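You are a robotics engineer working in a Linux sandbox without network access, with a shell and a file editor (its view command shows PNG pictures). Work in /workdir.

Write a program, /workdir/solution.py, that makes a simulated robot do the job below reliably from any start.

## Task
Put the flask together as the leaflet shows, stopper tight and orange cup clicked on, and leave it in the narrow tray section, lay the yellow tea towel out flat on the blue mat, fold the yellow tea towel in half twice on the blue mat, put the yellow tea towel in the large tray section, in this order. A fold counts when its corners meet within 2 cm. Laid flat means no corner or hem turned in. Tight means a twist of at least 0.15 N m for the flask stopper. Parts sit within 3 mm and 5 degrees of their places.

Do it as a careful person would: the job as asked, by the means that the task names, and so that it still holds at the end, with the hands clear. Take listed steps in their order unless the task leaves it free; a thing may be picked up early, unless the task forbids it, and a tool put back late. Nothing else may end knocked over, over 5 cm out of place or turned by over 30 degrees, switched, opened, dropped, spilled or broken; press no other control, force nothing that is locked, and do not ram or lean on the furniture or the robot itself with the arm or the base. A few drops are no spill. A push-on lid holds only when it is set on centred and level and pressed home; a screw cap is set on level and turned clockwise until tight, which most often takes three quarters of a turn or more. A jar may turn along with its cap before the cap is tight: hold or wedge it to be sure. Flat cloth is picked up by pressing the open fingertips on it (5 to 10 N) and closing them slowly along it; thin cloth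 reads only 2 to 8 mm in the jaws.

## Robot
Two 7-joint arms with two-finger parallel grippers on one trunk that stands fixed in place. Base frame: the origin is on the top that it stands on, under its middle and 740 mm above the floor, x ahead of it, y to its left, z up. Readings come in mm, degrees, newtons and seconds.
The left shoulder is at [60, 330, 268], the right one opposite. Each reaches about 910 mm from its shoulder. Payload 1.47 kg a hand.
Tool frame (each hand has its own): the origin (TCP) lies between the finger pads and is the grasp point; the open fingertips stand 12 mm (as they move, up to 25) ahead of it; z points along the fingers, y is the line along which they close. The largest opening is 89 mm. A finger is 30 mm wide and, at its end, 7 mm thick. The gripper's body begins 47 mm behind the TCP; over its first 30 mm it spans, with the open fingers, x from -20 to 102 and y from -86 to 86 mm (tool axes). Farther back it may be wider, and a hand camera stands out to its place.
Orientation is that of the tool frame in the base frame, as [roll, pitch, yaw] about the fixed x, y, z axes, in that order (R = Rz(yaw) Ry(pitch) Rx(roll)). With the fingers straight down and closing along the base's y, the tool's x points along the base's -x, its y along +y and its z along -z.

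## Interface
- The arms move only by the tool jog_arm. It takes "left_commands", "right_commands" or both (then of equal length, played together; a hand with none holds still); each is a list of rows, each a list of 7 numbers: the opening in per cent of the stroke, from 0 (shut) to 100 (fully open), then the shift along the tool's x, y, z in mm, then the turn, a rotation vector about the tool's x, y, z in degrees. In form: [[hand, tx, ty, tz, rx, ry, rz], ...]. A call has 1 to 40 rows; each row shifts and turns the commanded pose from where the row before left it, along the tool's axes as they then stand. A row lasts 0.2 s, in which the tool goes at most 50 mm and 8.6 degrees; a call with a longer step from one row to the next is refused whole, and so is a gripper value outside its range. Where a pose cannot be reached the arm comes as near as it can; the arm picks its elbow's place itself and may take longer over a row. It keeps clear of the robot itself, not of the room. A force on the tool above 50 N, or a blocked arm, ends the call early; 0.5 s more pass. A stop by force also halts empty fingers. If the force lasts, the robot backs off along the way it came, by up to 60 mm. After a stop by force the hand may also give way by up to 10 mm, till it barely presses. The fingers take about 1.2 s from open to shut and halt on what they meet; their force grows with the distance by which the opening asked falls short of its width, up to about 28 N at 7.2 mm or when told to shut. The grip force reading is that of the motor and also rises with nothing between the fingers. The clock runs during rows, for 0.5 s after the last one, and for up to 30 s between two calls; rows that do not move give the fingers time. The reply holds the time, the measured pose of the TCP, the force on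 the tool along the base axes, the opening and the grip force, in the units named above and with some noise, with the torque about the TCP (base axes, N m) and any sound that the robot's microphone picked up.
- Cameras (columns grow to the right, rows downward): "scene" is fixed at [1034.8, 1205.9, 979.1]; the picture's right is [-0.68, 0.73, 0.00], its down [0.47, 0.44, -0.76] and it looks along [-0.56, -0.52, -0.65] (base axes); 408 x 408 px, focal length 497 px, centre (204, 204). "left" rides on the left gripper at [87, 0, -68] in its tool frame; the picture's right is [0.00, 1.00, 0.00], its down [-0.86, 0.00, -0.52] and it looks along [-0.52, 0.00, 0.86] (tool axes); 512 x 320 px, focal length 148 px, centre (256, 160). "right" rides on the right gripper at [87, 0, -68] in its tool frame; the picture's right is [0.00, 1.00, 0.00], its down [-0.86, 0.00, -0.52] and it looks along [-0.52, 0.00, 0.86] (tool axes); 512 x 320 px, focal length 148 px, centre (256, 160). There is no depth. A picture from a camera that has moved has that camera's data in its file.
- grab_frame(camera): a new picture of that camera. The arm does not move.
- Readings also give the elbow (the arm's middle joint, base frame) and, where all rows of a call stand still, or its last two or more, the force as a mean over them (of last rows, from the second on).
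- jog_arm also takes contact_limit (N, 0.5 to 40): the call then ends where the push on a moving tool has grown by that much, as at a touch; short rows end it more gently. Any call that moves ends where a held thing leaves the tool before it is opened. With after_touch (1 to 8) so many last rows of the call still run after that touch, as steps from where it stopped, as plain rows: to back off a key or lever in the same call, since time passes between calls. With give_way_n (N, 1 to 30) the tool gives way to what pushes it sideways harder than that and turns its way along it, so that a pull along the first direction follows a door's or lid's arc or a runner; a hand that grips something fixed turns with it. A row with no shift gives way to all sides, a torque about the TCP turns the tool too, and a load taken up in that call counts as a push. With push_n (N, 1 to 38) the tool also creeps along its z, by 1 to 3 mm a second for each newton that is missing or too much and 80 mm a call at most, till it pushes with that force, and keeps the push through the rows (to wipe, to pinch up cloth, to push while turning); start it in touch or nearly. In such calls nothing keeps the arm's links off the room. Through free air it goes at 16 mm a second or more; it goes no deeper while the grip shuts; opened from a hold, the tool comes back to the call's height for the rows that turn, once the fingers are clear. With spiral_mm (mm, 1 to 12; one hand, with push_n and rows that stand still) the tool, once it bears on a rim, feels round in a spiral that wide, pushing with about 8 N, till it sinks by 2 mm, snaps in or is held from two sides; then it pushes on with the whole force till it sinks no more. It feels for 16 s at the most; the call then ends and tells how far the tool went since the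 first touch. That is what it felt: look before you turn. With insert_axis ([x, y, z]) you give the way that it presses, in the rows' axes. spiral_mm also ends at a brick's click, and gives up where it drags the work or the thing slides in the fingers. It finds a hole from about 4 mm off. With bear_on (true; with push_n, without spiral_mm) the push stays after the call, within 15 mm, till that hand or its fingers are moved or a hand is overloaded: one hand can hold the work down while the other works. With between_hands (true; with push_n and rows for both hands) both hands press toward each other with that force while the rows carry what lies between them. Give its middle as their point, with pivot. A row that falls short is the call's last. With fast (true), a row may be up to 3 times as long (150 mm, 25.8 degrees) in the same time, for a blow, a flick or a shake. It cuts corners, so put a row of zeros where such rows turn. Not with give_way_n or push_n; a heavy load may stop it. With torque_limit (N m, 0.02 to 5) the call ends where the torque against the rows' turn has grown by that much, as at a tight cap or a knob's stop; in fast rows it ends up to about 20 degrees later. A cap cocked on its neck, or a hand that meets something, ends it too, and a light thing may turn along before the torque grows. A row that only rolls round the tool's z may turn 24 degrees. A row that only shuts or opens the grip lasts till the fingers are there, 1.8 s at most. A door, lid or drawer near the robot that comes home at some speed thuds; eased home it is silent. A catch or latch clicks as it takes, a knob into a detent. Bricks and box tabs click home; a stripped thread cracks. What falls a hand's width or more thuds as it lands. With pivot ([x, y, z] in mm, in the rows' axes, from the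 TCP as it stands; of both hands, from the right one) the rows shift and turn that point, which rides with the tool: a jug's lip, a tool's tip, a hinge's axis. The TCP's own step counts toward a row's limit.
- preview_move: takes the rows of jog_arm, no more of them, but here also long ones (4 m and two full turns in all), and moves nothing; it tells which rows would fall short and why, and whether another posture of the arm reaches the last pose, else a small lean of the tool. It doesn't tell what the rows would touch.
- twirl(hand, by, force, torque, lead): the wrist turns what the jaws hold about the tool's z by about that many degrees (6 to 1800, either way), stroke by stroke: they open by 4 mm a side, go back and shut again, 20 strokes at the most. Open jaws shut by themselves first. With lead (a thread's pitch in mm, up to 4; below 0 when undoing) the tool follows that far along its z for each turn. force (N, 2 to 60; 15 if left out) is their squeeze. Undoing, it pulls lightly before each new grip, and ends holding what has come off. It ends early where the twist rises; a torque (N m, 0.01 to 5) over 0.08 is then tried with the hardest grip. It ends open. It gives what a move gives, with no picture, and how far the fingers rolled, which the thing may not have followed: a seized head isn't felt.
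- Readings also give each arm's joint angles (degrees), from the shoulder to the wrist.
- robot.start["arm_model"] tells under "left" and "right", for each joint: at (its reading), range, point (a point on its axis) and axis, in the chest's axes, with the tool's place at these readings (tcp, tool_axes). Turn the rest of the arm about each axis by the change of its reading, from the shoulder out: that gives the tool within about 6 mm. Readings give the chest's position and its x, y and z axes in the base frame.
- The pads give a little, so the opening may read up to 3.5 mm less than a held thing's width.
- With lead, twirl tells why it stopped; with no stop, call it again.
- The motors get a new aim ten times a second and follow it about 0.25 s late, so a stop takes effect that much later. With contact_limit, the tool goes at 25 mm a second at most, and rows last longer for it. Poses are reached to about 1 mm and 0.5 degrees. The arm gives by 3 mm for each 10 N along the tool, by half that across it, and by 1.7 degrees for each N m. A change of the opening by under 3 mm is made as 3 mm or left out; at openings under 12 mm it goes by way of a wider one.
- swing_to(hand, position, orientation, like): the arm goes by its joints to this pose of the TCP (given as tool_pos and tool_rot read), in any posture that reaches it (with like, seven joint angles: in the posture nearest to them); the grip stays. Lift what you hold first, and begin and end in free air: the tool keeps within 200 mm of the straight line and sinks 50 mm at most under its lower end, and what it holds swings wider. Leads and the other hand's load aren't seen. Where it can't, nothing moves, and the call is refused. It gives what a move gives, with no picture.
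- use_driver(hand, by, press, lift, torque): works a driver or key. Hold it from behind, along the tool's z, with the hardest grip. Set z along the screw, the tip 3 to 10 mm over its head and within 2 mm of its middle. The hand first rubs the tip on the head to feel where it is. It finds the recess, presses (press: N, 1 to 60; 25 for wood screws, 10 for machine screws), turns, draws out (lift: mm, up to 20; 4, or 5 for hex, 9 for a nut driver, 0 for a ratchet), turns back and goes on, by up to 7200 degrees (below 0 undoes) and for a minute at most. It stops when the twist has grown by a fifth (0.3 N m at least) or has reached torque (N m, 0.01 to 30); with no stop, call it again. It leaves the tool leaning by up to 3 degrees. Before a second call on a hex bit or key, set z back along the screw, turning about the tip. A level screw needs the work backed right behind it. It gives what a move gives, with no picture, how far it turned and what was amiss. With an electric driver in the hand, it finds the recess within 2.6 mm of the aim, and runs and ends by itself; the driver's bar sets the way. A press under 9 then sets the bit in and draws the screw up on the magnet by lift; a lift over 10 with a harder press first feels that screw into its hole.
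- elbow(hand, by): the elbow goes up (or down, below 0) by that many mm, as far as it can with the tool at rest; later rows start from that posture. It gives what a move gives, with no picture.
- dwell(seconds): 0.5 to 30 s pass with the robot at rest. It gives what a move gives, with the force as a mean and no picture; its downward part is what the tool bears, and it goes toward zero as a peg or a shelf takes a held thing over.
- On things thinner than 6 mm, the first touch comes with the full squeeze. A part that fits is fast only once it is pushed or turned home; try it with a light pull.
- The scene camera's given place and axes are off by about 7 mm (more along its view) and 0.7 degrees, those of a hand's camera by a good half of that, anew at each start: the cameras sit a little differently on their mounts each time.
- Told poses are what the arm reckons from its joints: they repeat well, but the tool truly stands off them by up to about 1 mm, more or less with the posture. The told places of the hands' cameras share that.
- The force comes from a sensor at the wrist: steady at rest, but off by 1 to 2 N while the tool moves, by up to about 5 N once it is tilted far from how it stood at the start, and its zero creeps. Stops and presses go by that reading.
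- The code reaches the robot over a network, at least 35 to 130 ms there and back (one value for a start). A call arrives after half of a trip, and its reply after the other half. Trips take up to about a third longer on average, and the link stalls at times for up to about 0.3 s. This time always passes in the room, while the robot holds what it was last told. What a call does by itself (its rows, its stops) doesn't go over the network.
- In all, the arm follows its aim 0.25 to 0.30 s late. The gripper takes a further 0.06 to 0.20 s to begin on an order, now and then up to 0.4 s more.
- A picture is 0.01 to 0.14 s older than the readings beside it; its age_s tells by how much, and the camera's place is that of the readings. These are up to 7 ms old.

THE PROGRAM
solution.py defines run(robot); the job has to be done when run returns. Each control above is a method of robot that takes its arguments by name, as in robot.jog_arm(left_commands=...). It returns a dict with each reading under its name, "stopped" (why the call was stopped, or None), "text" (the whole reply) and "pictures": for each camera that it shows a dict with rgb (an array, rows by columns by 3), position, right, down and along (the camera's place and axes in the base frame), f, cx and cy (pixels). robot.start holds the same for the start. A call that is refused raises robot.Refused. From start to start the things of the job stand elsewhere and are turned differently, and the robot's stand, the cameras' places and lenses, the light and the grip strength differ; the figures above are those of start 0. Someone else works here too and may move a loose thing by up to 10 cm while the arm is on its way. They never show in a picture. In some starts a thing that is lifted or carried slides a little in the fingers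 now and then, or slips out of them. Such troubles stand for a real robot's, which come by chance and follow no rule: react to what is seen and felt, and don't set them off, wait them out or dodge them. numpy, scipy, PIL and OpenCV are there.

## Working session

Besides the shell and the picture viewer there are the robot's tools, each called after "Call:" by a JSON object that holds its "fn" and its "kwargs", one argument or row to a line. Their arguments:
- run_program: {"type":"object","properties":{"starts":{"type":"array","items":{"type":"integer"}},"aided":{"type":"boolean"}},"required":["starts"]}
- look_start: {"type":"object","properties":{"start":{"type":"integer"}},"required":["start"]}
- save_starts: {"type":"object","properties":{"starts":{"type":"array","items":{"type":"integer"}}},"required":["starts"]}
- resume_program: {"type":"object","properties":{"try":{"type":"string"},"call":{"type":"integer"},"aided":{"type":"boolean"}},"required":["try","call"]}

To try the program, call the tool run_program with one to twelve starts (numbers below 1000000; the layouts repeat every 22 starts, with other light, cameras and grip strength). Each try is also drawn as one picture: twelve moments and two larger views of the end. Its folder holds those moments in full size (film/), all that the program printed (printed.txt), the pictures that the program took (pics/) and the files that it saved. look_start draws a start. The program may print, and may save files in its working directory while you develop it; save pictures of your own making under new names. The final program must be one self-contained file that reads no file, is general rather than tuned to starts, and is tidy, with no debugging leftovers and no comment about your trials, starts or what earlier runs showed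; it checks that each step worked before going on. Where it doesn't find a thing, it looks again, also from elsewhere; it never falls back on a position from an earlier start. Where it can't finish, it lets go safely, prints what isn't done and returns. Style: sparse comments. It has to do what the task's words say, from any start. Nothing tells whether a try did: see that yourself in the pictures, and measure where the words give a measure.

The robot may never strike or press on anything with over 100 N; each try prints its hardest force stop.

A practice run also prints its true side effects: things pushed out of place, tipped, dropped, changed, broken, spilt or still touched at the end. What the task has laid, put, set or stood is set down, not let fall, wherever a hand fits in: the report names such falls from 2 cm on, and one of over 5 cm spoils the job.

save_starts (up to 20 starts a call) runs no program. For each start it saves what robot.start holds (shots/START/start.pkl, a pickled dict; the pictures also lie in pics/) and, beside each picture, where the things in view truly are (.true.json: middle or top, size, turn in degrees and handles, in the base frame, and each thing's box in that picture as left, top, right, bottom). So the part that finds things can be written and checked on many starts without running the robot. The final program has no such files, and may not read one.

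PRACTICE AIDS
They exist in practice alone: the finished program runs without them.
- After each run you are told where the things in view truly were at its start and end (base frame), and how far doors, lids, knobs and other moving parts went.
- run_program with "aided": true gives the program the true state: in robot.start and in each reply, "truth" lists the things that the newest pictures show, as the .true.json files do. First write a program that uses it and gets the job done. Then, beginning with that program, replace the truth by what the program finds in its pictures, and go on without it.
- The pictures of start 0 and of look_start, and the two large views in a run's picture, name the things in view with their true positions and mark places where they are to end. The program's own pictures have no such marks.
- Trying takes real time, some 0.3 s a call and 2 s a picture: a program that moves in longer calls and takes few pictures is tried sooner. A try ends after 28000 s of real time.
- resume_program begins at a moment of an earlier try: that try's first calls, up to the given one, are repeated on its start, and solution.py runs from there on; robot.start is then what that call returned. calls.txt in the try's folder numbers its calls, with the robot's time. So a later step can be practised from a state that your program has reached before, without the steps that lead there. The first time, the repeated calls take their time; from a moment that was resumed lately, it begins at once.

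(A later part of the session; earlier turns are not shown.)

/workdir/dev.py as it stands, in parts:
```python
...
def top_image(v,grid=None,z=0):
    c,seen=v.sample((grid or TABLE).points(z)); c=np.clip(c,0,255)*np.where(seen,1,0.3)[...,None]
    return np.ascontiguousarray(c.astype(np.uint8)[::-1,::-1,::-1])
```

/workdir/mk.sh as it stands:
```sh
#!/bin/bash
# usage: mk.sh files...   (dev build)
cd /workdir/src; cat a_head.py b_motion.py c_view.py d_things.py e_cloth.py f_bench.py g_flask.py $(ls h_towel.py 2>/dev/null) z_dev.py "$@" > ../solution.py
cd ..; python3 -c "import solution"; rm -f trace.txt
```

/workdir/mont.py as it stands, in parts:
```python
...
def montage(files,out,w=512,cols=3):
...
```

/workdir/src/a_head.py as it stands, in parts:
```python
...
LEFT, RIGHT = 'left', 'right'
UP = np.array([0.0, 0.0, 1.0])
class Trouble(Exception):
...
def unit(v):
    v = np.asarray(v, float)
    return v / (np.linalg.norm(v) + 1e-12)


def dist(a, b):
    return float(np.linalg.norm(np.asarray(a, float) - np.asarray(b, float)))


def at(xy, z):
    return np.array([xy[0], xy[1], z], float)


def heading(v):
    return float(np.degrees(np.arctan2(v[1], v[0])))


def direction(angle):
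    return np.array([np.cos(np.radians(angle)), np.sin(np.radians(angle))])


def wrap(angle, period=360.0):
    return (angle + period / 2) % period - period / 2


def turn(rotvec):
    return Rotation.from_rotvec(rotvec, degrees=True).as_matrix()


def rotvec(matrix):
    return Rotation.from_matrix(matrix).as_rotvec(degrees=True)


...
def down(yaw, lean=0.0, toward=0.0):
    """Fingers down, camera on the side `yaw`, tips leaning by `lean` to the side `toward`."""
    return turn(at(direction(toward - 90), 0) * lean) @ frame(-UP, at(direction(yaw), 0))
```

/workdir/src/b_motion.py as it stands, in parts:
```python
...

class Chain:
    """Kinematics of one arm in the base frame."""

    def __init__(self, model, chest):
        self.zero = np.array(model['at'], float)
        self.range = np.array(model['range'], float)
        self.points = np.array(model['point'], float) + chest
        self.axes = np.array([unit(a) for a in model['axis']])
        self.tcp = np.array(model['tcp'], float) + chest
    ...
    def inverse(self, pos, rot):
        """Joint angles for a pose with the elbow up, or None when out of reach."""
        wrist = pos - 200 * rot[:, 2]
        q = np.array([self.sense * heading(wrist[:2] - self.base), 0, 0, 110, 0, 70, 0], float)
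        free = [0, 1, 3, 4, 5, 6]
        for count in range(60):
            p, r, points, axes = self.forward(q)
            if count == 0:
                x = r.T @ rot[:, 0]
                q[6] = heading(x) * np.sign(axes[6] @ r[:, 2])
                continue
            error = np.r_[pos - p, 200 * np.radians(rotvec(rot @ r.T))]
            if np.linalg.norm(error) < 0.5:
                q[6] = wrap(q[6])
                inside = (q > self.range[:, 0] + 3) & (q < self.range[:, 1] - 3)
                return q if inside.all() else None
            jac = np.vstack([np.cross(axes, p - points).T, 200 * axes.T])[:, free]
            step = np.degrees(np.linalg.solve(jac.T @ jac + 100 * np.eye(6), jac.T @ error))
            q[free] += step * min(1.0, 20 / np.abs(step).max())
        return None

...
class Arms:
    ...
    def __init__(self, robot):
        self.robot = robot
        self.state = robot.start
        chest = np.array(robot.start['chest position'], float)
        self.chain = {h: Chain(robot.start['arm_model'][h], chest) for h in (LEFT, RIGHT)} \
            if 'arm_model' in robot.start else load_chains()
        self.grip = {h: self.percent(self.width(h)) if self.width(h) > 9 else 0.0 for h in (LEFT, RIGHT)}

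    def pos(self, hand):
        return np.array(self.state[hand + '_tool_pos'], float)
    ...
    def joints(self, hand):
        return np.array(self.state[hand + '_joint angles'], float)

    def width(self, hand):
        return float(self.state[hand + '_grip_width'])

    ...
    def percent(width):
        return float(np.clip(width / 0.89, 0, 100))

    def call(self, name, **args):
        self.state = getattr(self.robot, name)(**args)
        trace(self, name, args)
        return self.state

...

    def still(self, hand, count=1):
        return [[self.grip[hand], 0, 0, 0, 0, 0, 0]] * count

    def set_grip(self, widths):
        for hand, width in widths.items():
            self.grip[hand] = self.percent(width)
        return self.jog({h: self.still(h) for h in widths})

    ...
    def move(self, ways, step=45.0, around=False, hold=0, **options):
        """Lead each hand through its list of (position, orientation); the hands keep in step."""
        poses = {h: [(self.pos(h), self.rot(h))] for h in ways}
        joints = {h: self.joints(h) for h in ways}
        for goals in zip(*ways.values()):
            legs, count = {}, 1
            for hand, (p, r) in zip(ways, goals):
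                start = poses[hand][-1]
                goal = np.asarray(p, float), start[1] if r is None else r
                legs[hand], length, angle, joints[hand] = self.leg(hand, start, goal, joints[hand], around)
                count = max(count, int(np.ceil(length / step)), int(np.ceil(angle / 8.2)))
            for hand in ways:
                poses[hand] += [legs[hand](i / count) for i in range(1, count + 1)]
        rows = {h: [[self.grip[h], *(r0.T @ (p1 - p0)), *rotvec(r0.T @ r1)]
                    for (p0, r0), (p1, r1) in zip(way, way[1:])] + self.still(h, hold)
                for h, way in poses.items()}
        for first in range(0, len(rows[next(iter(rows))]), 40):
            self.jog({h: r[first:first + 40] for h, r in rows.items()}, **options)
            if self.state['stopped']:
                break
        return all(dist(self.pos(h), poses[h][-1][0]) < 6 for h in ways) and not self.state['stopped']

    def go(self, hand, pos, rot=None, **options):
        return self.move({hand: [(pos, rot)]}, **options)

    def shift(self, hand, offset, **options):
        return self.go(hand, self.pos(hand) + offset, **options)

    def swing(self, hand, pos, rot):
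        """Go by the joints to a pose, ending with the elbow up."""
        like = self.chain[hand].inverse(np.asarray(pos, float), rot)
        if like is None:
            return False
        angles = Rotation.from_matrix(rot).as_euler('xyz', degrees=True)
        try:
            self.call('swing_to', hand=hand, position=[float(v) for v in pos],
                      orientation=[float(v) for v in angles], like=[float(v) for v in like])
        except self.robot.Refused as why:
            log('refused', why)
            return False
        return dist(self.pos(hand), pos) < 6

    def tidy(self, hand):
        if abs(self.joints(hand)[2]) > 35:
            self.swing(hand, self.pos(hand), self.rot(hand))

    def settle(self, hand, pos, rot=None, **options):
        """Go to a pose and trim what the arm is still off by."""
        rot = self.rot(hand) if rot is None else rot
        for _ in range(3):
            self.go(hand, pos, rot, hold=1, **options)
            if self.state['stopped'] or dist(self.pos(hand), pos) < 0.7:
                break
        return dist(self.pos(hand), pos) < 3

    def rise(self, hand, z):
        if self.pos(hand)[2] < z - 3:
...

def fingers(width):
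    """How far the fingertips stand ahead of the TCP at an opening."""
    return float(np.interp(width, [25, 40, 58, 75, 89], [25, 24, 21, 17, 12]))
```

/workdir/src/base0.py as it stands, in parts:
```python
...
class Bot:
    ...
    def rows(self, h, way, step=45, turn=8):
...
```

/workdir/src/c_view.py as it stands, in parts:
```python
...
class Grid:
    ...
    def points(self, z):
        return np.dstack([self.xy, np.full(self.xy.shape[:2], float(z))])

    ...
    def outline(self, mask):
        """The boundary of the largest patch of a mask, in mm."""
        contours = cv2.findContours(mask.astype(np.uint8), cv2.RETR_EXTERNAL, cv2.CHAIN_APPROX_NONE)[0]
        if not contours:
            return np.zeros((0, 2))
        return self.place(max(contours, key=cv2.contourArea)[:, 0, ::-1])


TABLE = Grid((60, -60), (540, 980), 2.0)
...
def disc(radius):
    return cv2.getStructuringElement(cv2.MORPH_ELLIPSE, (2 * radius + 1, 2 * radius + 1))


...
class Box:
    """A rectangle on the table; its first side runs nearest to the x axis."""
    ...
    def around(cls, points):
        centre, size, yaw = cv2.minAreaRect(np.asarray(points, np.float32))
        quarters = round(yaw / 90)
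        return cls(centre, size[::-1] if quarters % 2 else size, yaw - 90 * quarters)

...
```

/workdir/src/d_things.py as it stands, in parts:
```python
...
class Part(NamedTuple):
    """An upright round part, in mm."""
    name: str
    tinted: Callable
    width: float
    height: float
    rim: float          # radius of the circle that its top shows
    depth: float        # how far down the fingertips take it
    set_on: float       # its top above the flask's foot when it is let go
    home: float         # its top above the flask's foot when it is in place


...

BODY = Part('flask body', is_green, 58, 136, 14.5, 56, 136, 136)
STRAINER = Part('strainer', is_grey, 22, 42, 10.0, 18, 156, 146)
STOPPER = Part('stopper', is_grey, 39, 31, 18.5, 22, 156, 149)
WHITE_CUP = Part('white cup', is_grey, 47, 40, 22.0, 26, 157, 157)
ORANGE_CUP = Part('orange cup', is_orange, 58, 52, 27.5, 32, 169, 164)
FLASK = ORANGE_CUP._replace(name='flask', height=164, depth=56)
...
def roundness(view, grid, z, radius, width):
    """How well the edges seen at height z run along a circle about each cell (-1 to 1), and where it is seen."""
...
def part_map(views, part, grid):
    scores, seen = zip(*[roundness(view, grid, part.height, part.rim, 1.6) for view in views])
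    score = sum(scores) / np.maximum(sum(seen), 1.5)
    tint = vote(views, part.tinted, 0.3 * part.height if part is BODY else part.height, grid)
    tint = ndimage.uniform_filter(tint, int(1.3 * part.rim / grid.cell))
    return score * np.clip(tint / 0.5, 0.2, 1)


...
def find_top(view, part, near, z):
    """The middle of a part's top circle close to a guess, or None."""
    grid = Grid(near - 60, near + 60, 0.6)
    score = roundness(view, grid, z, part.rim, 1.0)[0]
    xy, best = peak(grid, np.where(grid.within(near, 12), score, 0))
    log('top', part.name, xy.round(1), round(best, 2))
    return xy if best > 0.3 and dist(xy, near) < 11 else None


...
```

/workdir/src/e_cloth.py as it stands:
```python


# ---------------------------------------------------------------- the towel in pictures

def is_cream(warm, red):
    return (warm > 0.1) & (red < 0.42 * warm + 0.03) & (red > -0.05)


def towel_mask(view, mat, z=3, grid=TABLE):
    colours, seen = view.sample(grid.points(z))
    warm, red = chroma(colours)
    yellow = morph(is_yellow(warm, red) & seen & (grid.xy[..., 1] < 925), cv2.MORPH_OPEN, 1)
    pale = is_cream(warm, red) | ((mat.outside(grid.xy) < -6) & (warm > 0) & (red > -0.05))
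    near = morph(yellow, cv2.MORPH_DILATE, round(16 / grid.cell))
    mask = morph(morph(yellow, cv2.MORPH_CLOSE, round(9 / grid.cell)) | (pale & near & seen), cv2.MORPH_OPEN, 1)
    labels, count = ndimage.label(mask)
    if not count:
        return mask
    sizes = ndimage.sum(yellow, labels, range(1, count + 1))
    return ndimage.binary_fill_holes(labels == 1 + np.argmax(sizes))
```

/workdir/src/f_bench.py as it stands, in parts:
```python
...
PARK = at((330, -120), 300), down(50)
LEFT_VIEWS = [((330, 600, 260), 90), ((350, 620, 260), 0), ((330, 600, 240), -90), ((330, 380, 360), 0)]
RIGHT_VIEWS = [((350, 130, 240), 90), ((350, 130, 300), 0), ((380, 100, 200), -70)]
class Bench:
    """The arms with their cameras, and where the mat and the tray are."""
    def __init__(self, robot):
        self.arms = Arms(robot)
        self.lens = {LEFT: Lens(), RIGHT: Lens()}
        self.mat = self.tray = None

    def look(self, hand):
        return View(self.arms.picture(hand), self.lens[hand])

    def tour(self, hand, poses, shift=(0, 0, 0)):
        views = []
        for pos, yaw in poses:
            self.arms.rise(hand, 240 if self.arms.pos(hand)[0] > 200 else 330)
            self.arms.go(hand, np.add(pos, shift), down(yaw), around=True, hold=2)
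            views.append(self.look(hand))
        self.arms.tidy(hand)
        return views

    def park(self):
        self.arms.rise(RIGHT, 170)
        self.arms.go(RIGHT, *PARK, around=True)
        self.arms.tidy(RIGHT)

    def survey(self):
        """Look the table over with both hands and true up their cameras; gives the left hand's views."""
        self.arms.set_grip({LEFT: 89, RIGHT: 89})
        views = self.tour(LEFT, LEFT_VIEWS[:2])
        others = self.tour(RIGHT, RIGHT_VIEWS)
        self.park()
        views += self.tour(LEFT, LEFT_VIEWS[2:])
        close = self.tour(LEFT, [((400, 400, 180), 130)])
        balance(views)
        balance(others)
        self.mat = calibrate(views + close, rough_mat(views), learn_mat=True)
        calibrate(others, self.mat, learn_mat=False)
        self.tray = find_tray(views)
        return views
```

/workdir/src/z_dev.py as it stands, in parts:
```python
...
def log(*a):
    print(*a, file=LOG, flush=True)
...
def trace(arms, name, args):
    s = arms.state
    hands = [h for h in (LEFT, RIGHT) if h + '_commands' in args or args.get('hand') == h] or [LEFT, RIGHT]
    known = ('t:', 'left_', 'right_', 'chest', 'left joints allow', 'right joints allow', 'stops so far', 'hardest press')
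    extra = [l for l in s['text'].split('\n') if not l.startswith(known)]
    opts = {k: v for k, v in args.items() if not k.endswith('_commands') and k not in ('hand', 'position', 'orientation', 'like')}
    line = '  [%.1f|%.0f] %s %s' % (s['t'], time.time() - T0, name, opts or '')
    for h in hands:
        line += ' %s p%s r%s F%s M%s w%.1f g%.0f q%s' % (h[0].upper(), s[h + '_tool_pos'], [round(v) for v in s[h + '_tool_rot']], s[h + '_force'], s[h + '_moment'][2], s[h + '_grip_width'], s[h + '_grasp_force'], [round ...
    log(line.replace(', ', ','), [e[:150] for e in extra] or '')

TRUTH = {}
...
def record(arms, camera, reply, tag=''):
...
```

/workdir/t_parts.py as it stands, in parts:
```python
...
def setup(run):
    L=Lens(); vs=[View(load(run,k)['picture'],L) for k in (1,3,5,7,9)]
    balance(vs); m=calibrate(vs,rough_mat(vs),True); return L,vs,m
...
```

View /workdir/viz/m.png

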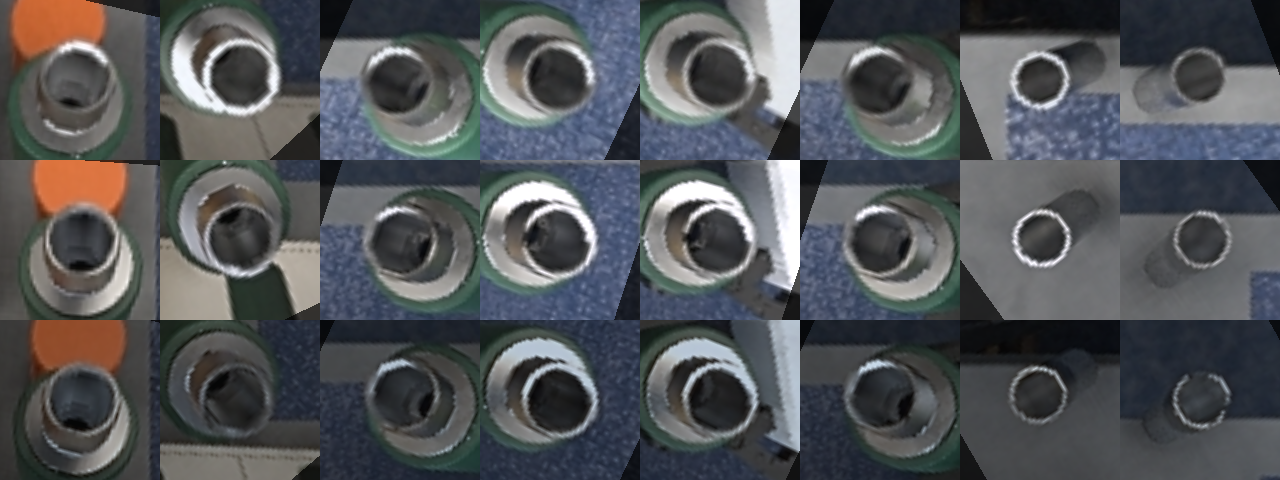

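```bash
cd /workdir && python3 - <<'E'
s=open('src/b_motion.py').read()
s=s.replace("""                inside = (q > self.range[:, 0] + 3) & (q < self.range[:, 1] - 3)
                return q if inside.all() else None
""","""                inside = (q > self.range[:, 0] + 6) & (q < self.range[:, 1] - 6)
                return q if inside.all() and 25 < q[3] < 163 and points[3, 0] > ELBOW_LIMIT else None
""")
s=s.replace("""class Chain:""","""ELBOW_LIMIT = -105      # the elbows keep ahead of this x, clear of the window


class Chain:""")
s=s.replace("with the elbow up, or None when out of reach.","with the elbow up, or None when it is not within easy reach.")
s=s.replace("""        self.grip = {h: self.percent(self.width(h)) if self.width(h) > 9 else 0.0 for h in (LEFT, RIGHT)}
""","""        self.grip = {h: self.percent(self.width(h)) if self.width(h) > 9 else 0.0 for h in (LEFT, RIGHT)}
        self.aim = {h: (self.pos(h), self.rot(h)) for h in (LEFT, RIGHT)}
""")
a=s.index('    def call('); b=s.index('    def still(')
s=s[:a]+'''    def call(self, name, aims=None, **args):
        """Call the robot, and keep track of the poses that the next rows start from."""
        self.state = getattr(self.robot, name)(**args)
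        trace(self, name, args)
        for hand, aim in (aims or {}).items():
            near = aim and dist(aim[0], self.pos(hand)) < 3 and np.abs(rotvec(aim[1].T @ self.rot(hand))).max() < 2
            self.aim[hand] = aim if near and not self.state['stopped'] else (self.pos(hand), self.rot(hand))
        return self.state

    def jog(self, rows, aims=None, **options):
        commands = {h + '_commands': [[float(v) for v in row] for row in r] for h, r in rows.items()}
        return self.call('jog_arm', aims or dict.fromkeys(rows), **commands, **options)

'''+s[b:]
s=s.replace("return self.jog({h: self.still(h) for h in widths})","return self.jog({h: self.still(h) for h in widths}, {h: self.aim[h] for h in widths})")
s=s.replace("poses = {h: [(self.pos(h), self.rot(h))] for h in ways}","poses = {h: [self.aim[h]] for h in ways}")
a=s.index("        for first in range(0, len(rows[next"); b=s.index("def fingers(")
s=s[:a]+'''        for first in range(0, len(rows[next(iter(rows))]), 40):
            aims = {h: way[:first + 41][-1] for h, way in poses.items()}
            self.jog({h: r[first:first + 40] for h, r in rows.items()}, aims, **options)
            if self.state['stopped']:
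                return False
        return all(dist(self.pos(h), poses[h][-1][0]) < 8 for h in ways)

    def go(self, hand, pos, rot=None, **options):
        return self.move({hand: [(pos, rot)]}, **options)

    def rise(self, hand, z):
        if self.pos(hand)[2] < z - 3:
            self.go(hand, at(self.aim[hand][0], z))

    def swing(self, hand, pos, rot):
        """Go by the joints to a pose, ending with the elbow up."""
        pos = np.asarray(pos, float)
        like = self.chain[hand].inverse(pos, rot)
        if like is None:
            raise Trouble(f'the {hand} hand does not reach {pos.round()}')
        pitch = -np.arcsin(np.clip(rot[2, 0], -1, 1))
        yaw = np.arctan2(rot[1, 0], rot[0, 0]) if np.hypot(*rot[:2, 0]) > 1e-6 else 0.0
        rest = (turn(UP * np.degrees(yaw)) @ turn([0, np.degrees(pitch), 0])).T @ rot
        angles = np.degrees([np.arctan2(rest[2, 1], rest[1, 1]), pitch, yaw])
        self.call('swing_to', {hand: (pos, rot)}, hand=hand, position=pos.tolist(), orientation=angles.tolist(),
                  like=like.tolist())

    def tidy(self, hand):
        """Bring a drifted elbow back up."""
        if abs(self.joints(hand)[2]) > 25 or self.state[hand + '_elbow'][0] < ELBOW_LIMIT:
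            self.call('elbow', {hand: self.aim[hand]}, hand=hand, by=150)

    def travel(self, hand, pos, rot, over):
        """Go to a pose, crossing the table no lower than `over`."""
        if dist(self.pos(hand)[:2], pos[:2]) < 20:
            over = 0
        self.rise(hand, over)
        self.swing(hand, at(pos, max(over, pos[2])), rot)
        if over > pos[2]:
            self.go(hand, pos, hold=1)

    def upright(self, hand, pos, yaw):
        """Fingers down, or leaning as little as the reach allows."""
        for lean in (0, 10, -10, 20, -20, 30, -30, 40, -40, 50):
            rot = down(yaw, lean, self.outward(hand, pos))
            if self.chain[hand].inverse(np.asarray(pos, float), rot) is not None:
                return rot
        raise Trouble(f'the {hand} hand does not reach {np.round(pos)}')

    def feel(self, hand, z, limit=3):
        """Go straight down to z, or to the first touch; tell whether there was one."""
        self.go(hand, at(self.aim[hand][0], z), step=5, contact_limit=limit)
        return bool(self.state['stopped'])

    def push(self, hand, force, **options):
        return self.jog({hand: self.still(hand, 5)}, push_n=force, **options)

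    def tips(self, hand):
        """Height of the fingertips of a hand that points down."""
        return self.pos(hand)[2] - fingers(self.width(hand))

    def picture(self, camera):
        reply = self.robot.grab_frame(camera=camera)
        record(self, camera, reply)
        return reply['pictures'][camera]


'''+s[b:]
open('src/b_motion.py','w').write(s)

s=open('src/d_things.py').read()
s=s.replace("    rim: float          # radius of the circle that its top shows","    rims: tuple         # radii of the circles that its top shows")
s=s.replace("136, 14.5,","136, (12.5, 15.5),").replace("42, 10.0,","42, (9.0, 11.3),").replace("31, 18.5,","31, (18.5,),").replace("40, 22.0,","40, (22.0,),").replace("52, 27.5,","52, (27.5,),")
s=s.replace("    scores, seen = zip(*[roundness(view, grid, part.height, part.rim, 1.6)","    rim = np.mean(part.rims)\n    scores, seen = zip(*[roundness(view, grid, part.height, rim, 1.6)").replace("1.3 * part.rim /","1.3 * rim /")
s=s.replace("score = roundness(view, grid, z, part.rim, 1.0)[0]","score = np.mean([roundness(view, grid, z, rim, 0.8)[0] for rim in part.rims], axis=0)")
open('src/d_things.py','w').write(s)

s=open('src/f_bench.py').read()
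a=s.index('    def tour'); b=s.index('    def survey')
s=s[:a]+'''    def tour(self, hand, poses, shift=(0, 0, 0)):
        views = []
        for pos, yaw in poses:
            self.arms.rise(hand, 230 if self.arms.pos(hand)[0] > 200 else 330)
            self.arms.swing(hand, np.add(pos, shift), down(yaw))
            views.append(self.look(hand))
        return views

    def park(self):
        self.arms.rise(RIGHT, 170)
        self.arms.swing(RIGHT, *PARK)

'''+s[b:]
s=s.replace("((330, 380, 360), 0)]","((345, 380, 360), 0)]").replace("        self.arms.set_grip({LEFT: 89, RIGHT: 89})\n","")
open('src/f_bench.py','w').write(s)
s=open('src/z_dev.py').read()
s=s.replace("'hardest press')","'hardest press', 'the left forearm leant XX')")
open('src/z_dev.py','w').write(s)
E
cat >> src/e_cloth.py <<'E'


class Shape:
    """The towel's silhouette on the table."""

    def __init__(self, view, mat):
        self.mask = towel_mask(view, mat)
        self.cells = TABLE.xy[self.mask]
        self.outline = TABLE.outline(self.mask)
        if len(self.cells) < 500:
            raise Trouble('the towel is not in sight')
        self.centre = self.cells.mean(0)

    def inward(self, xy, radius=55):
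        """The heading from a point of the outline into the cloth."""
        return heading(self.cells[np.linalg.norm(self.cells - xy, axis=1) < radius].mean(0) - xy)

    def corners(self, radius=36, sharpest=0.37):
        """Points of the outline with little cloth about them."""
        kernel = disc(round(radius / TABLE.cell)).astype(np.float32)
        cover = cv2.filter2D(self.mask.astype(np.float32), -1, kernel / kernel.sum(), borderType=cv2.BORDER_CONSTANT)
        cover = cover[tuple(np.round((self.outline - TABLE.low) / TABLE.cell).astype(int).T)]
        found = []
        for i in np.argsort(cover):
            if cover[i] < sharpest and all(dist(self.outline[i], xy) > 45 for xy in found):
                found.append(self.outline[i])
        return found

    def farthest(self, xy):
        return self.outline[np.argmax(np.linalg.norm(self.outline - xy, axis=1))]
E
cat > src/h_towel.py <<'E'


# ---------------------------------------------------------------- the towel

INSET = 22          # from a corner to the middle of its pinch
LOW = 32            # TCP height at which a pinched corner lies just over the table


class TowelWork:
    def __init__(self, bench):
        self.bench, self.arms, self.mat = bench, bench.arms, bench.mat
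        self.middle = float(np.clip(330, self.mat.centre[1] - 35, self.mat.centre[1] + 35))
        self.flip = {}

    def see(self, hand, pos, yaw=0):
        self.arms.travel(hand, np.array(pos, float), down(yaw), over=130)
        shape = Shape(self.bench.look(hand), self.mat)
        tw()
        return shape

    def overview(self):
        return self.see(LEFT, (345, self.middle, 330))

    def pose(self, hand, xy, z, into):
        """The pose of a hand whose corner opens toward the heading `into`."""
        return at(xy, z), self.arms.upright(hand, at(xy, z), into + self.flip[hand])

    def holds(self, hand):
        return self.arms.width(hand) > 0.5

    def pinch(self, spots, later=None):
        """Pinch up cloth; spots gives a (point, heading into the cloth) for each hand."""
        arms = self.arms
        for hand, (xy, into) in spots.items():
            outward = arms.outward(hand, xy)
            self.flip[hand] = min((0, 180), key=lambda f: max(abs(wrap(into + f - outward)),
                                                              abs(wrap(later[hand] + f - outward)) if later else 0))
            arms.grip[hand] = arms.percent(32)
            arms.travel(hand, *self.pose(hand, xy, 130, into), over=130)
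        arms.move({h: [self.pose(h, xy, 75, into)] for h, (xy, into) in spots.items()})
        for hand, (xy, into) in spots.items():
            arms.go(hand, *self.pose(hand, xy, 33, into), step=5, contact_limit=4)
        arms.jog({h: arms.still(h, 4) for h in spots}, push_n=7)
        half = arms.percent(16)
        arms.grip.update(dict.fromkeys(spots, 0.0))
        arms.jog({h: [[half, 0, 0, 0, 0, 0, 0]] + arms.still(h, 2) for h in spots}, push_n=7)
        log('pinch', {h: (np.round(xy), round(into), arms.width(h), near_corner(xy)) for h, (xy, into) in spots.items()})
        return all(self.holds(h) for h in spots)

    def spot(self, shape, corner):
        into = shape.inward(corner)
        return corner + INSET * direction(into), into

    def release(self, *hands):
        arms = self.arms
        arms.set_grip(dict.fromkeys(hands, 36))
        arms.move({h: [(at(arms.pos(h), 130), None)] for h in hands})

    def lead(self, ways, step=35, **options):
        """Lead the held corners through lists of (point, height, heading into the cloth)."""
        done = self.arms.move({h: [self.pose(h, *mark) for mark in way] for h, way in ways.items()}, step, **options)
        for hand in ways:
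            self.arms.tidy(hand)
        return done

    def string_out(self):
        """Hang the towel from the left hand, then draw it out across the mat."""
        arms = self.arms
        start, end = np.array([465, self.middle - 290]), np.array([215, self.middle + 210])
        into = heading(start - end)
        here = arms.pos(LEFT)[:2]
        arms.rise(LEFT, 120)
        arms.swing(LEFT, *self.pose(LEFT, (400, np.clip(here[1], 200, 450)), 490, into))
        marks = [(0, 490), (0.25, 430), (0.7, 170), (0.9, 60), (1, 45)]
        self.lead({LEFT: [(start + (end - start) * s, z, into) for s, z in marks]})
        return self.holds(LEFT)

    def pair(self, x, z, span, into):
        return {LEFT: ((x, self.middle + span / 2), z, into[0]), RIGHT: ((x, self.middle - span / 2), z, into[1])}

    def lead_pair(self, marks, span, into, **options):
        poses = [self.pair(x, z, span, into) for x, z in marks]
        return self.lead({h: [pose[h] for pose in poses] for h in (LEFT, RIGHT)}, **options)

    def stretch(self, x, z, into, most):
        """Lift both held corners and draw them apart until the cloth is taut; gives the span."""
        arms = self.arms
        span = dist(arms.pos(LEFT)[:2], arms.pos(RIGHT)[:2]) - 15
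        arms.move({h: [(at(arms.pos(h), 100), None)] for h in (LEFT, RIGHT)})
        self.lead_pair([(x, z)], span, into, hold=1)
        arms.move({h: [(self.pair(x, z, most, into)[h][0] + (z,), None)] for h in (LEFT, RIGHT)}, step=4, contact_limit=3)
        span = arms.pos(LEFT)[1] - arms.pos(RIGHT)[1] - 2
        log('span', span, arms.state['stopped'], arms.width(LEFT), arms.width(RIGHT))
        return span

    def lay(self, span, way):
        """Lay the hanging towel down while the hands go away from the robot (way 1) or toward it (-1)."""
        into = (-90 - 45 * way, 90 + 45 * way)
        marks = [(-170, 300), (-110, 270), (40, 120), (105, 45), (128, LOW)]
        self.lead_pair([(312 + way * x, z) for x, z in marks], span, into)

    def run(self):
        arms, bench = self.arms, self.bench
        shape = self.overview()
        corner = shape.farthest(shape.centre)
        for _ in range(3):
            if self.pinch({LEFT: self.spot(shape, corner)}, {LEFT: -70}) and self.string_out():
                shape = self.see(RIGHT, (350, self.middle - 190, 280))
                corner = shape.farthest(arms.pos(LEFT)[:2])
                log('length', dist(corner, arms.pos(LEFT)[:2]))
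                if dist(corner, arms.pos(LEFT)[:2]) > 400 and self.pinch({RIGHT: self.spot(shape, corner)}, {RIGHT: 90}):
                    break
            self.release(LEFT, RIGHT)
            bench.park()
            shape = self.overview()
            corner = shape.farthest(arms.pos(LEFT)[:2] + (0, 300))
        span = self.stretch(470, 290, (-90, 90), 500)
        bench.look('scene')
        self.lead_pair([(480, 250), (420, 220), (280, 80), (220, 40)], span, (-90, 90))
        self.release(RIGHT)
        shape = self.see(RIGHT, (370, self.middle - 150, 280))
        held = arms.pos(LEFT)[:2]
        corners = [c for c in shape.corners() if c[0] > held[0] + 110]
        log('flaps', [(c, round(dist(c, held)), near_corner(c)) for c in corners])
        corner = min(corners, key=lambda c: abs(dist(c, held) - 380))
        self.pinch({RIGHT: self.spot(shape, corner)}, {RIGHT: 135})
        span = self.stretch(300, 320, (-135, 135), 410)
        bench.look('scene')
        self.lay(span, 1)
        self.release(LEFT, RIGHT)
        bench.park()
        for way in (-1, 1):
            shape = self.overview()
            box = Box.around(shape.outline)
            log('box', box.centre.round(), box.size.round(), round(box.yaw), round(len(shape.cells) * 4 / box.size.prod(), 3))
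            spots = {h: self.spot(shape, shape.farthest(shape.centre - 1000 * unit((way, side)))) for h, side in ((LEFT, 1), (RIGHT, -1))}
            self.pinch(spots, {LEFT: -90 - 45 * way, RIGHT: 90 + 45 * way})
            span = self.stretch(312, 320, (-90 - 45 * way, 90 + 45 * way), 410)
            self.lay(span, way)
            self.release(LEFT, RIGHT)
            bench.park()
        shape = self.overview()
        box = Box.around(shape.outline)
        log('box', box.centre.round(), box.size.round(), round(box.yaw), round(len(shape.cells) * 4 / box.size.prod(), 3))
E
sed -i 's/self.lens = {LEFT: Lens(), RIGHT: Lens()}/self.lens = {LEFT: Lens(), RIGHT: Lens(), "scene": Lens()}/' src/f_bench.py
cat >> src/z_dev.py <<'E'
def tw():
    t = TRUTH.get('yellow tea towel')
    if t: log('   TOWEL', [[int(v) for v in c] for c in t['own_corners']], t['lies_open'], t['top_z'])
def near_corner(xy):
    t = TRUTH.get('yellow tea towel')
    if not t: return None
    d = [dist(c[:2], xy) for c in t['own_corners']]
    return 'c%d@%d' % (np.argmin(d), min(d))
E
cat > src/x7.py <<'E'

def run(robot):
    bench = Bench(robot)
    try:
        bench.survey()
        TowelWork(bench).run()
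    except Trouble as why:
        print(why)
E
./mk.sh x7.py; cat > t_sh.py <<'E'
from t_parts import *
from mont import montage
ims=[]
for s in range(12):
    run=f'009_start{s}'; L,vs,m=setup(run); sh=Shape(vs[3],m); im=top_image(vs[3],z=3)
    px=lambda p:(int(im.shape[1]-1-(p[1]-TABLE.low[1])/2),int(im.shape[0]-1-(p[0]-TABLE.low[0])/2))
    for p in sh.outline: im[px(p)[::-1]]=(0,0,255)
    for c in sh.corners(): cv2.circle(im,px(c),4,(0,255,0),1)
    cv2.circle(im,px(sh.farthest(sh.centre)),7,(255,0,255),1)
    ims.append(im[:,160:440])
montage(ims,'viz/m.png',300,6)
E
python3 t_sh.py
```

```text
(no output)
```

View /workdir/viz/m.png

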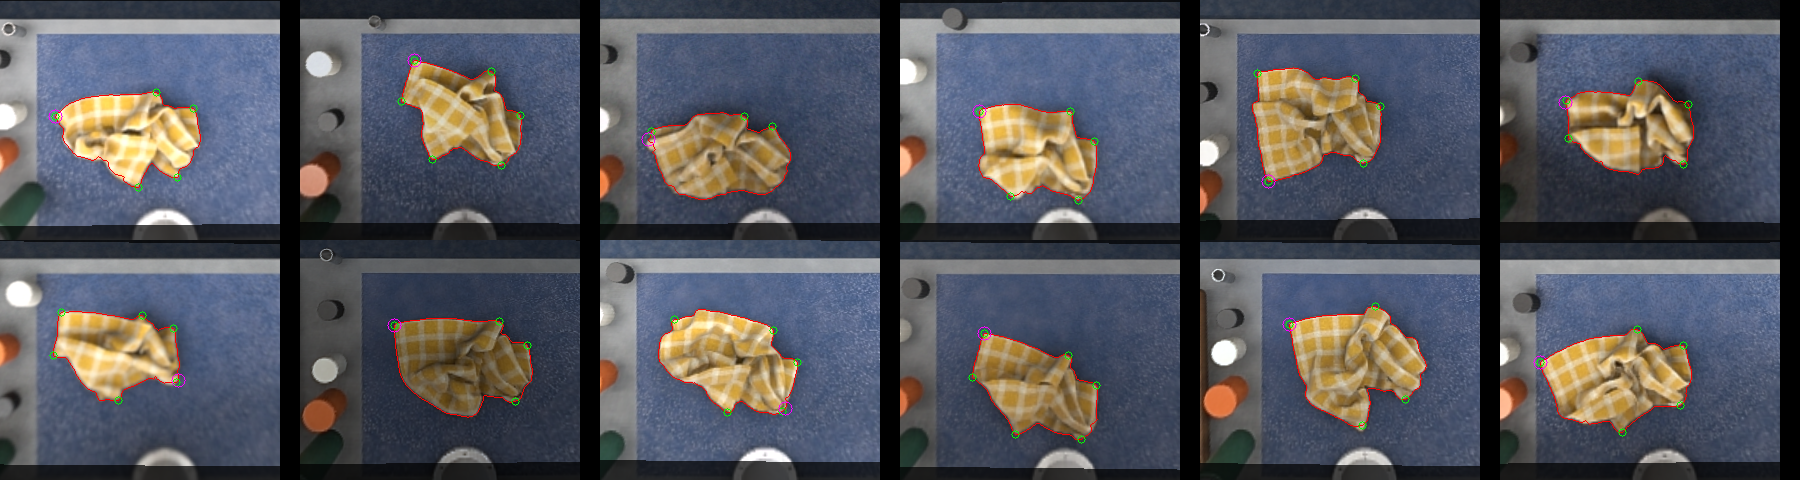

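```bash
cd /workdir && ls && cat mk.sh && wc -l src/*
```

```text
crops.py
dev.py
last.sh
mk.sh
mont.py
pics
runs
shots
solution.py
src
start0
t_cal.py
t_cam.py
t_col.py
t_k.py
t_k2.py
t_k3.py
t_leaf.py
t_m.py
t_ov.py
t_parts.py
t_ring.py
t_sh.py
t_tray.py
viz
#!/bin/bash
# usage: mk.sh files...   (dev build)
cd /workdir/src; cat a_head.py b_motion.py c_view.py d_things.py e_cloth.py f_bench.py g_flask.py $(ls h_towel.py 2>/dev/null) z_dev.py "$@" > ../solution.py
cd ..; python3 -c "import solution"; rm -f trace.txt
   61 src/a_head.py
  222 src/b_motion.py
   48 src/base0.py
  206 src/c_view.py
  130 src/d_things.py
   50 src/e_cloth.py
   45 src/f_bench.py
  220 src/g_flask.py
  144 src/h_towel.py
   33 src/x1.py
   65 src/x2.py
   56 src/x3.py
   81 src/x4.py
   20 src/x5.py
    7 src/x6.py
    8 src/x7.py
   47 src/z_dev.py
 1443 total
```

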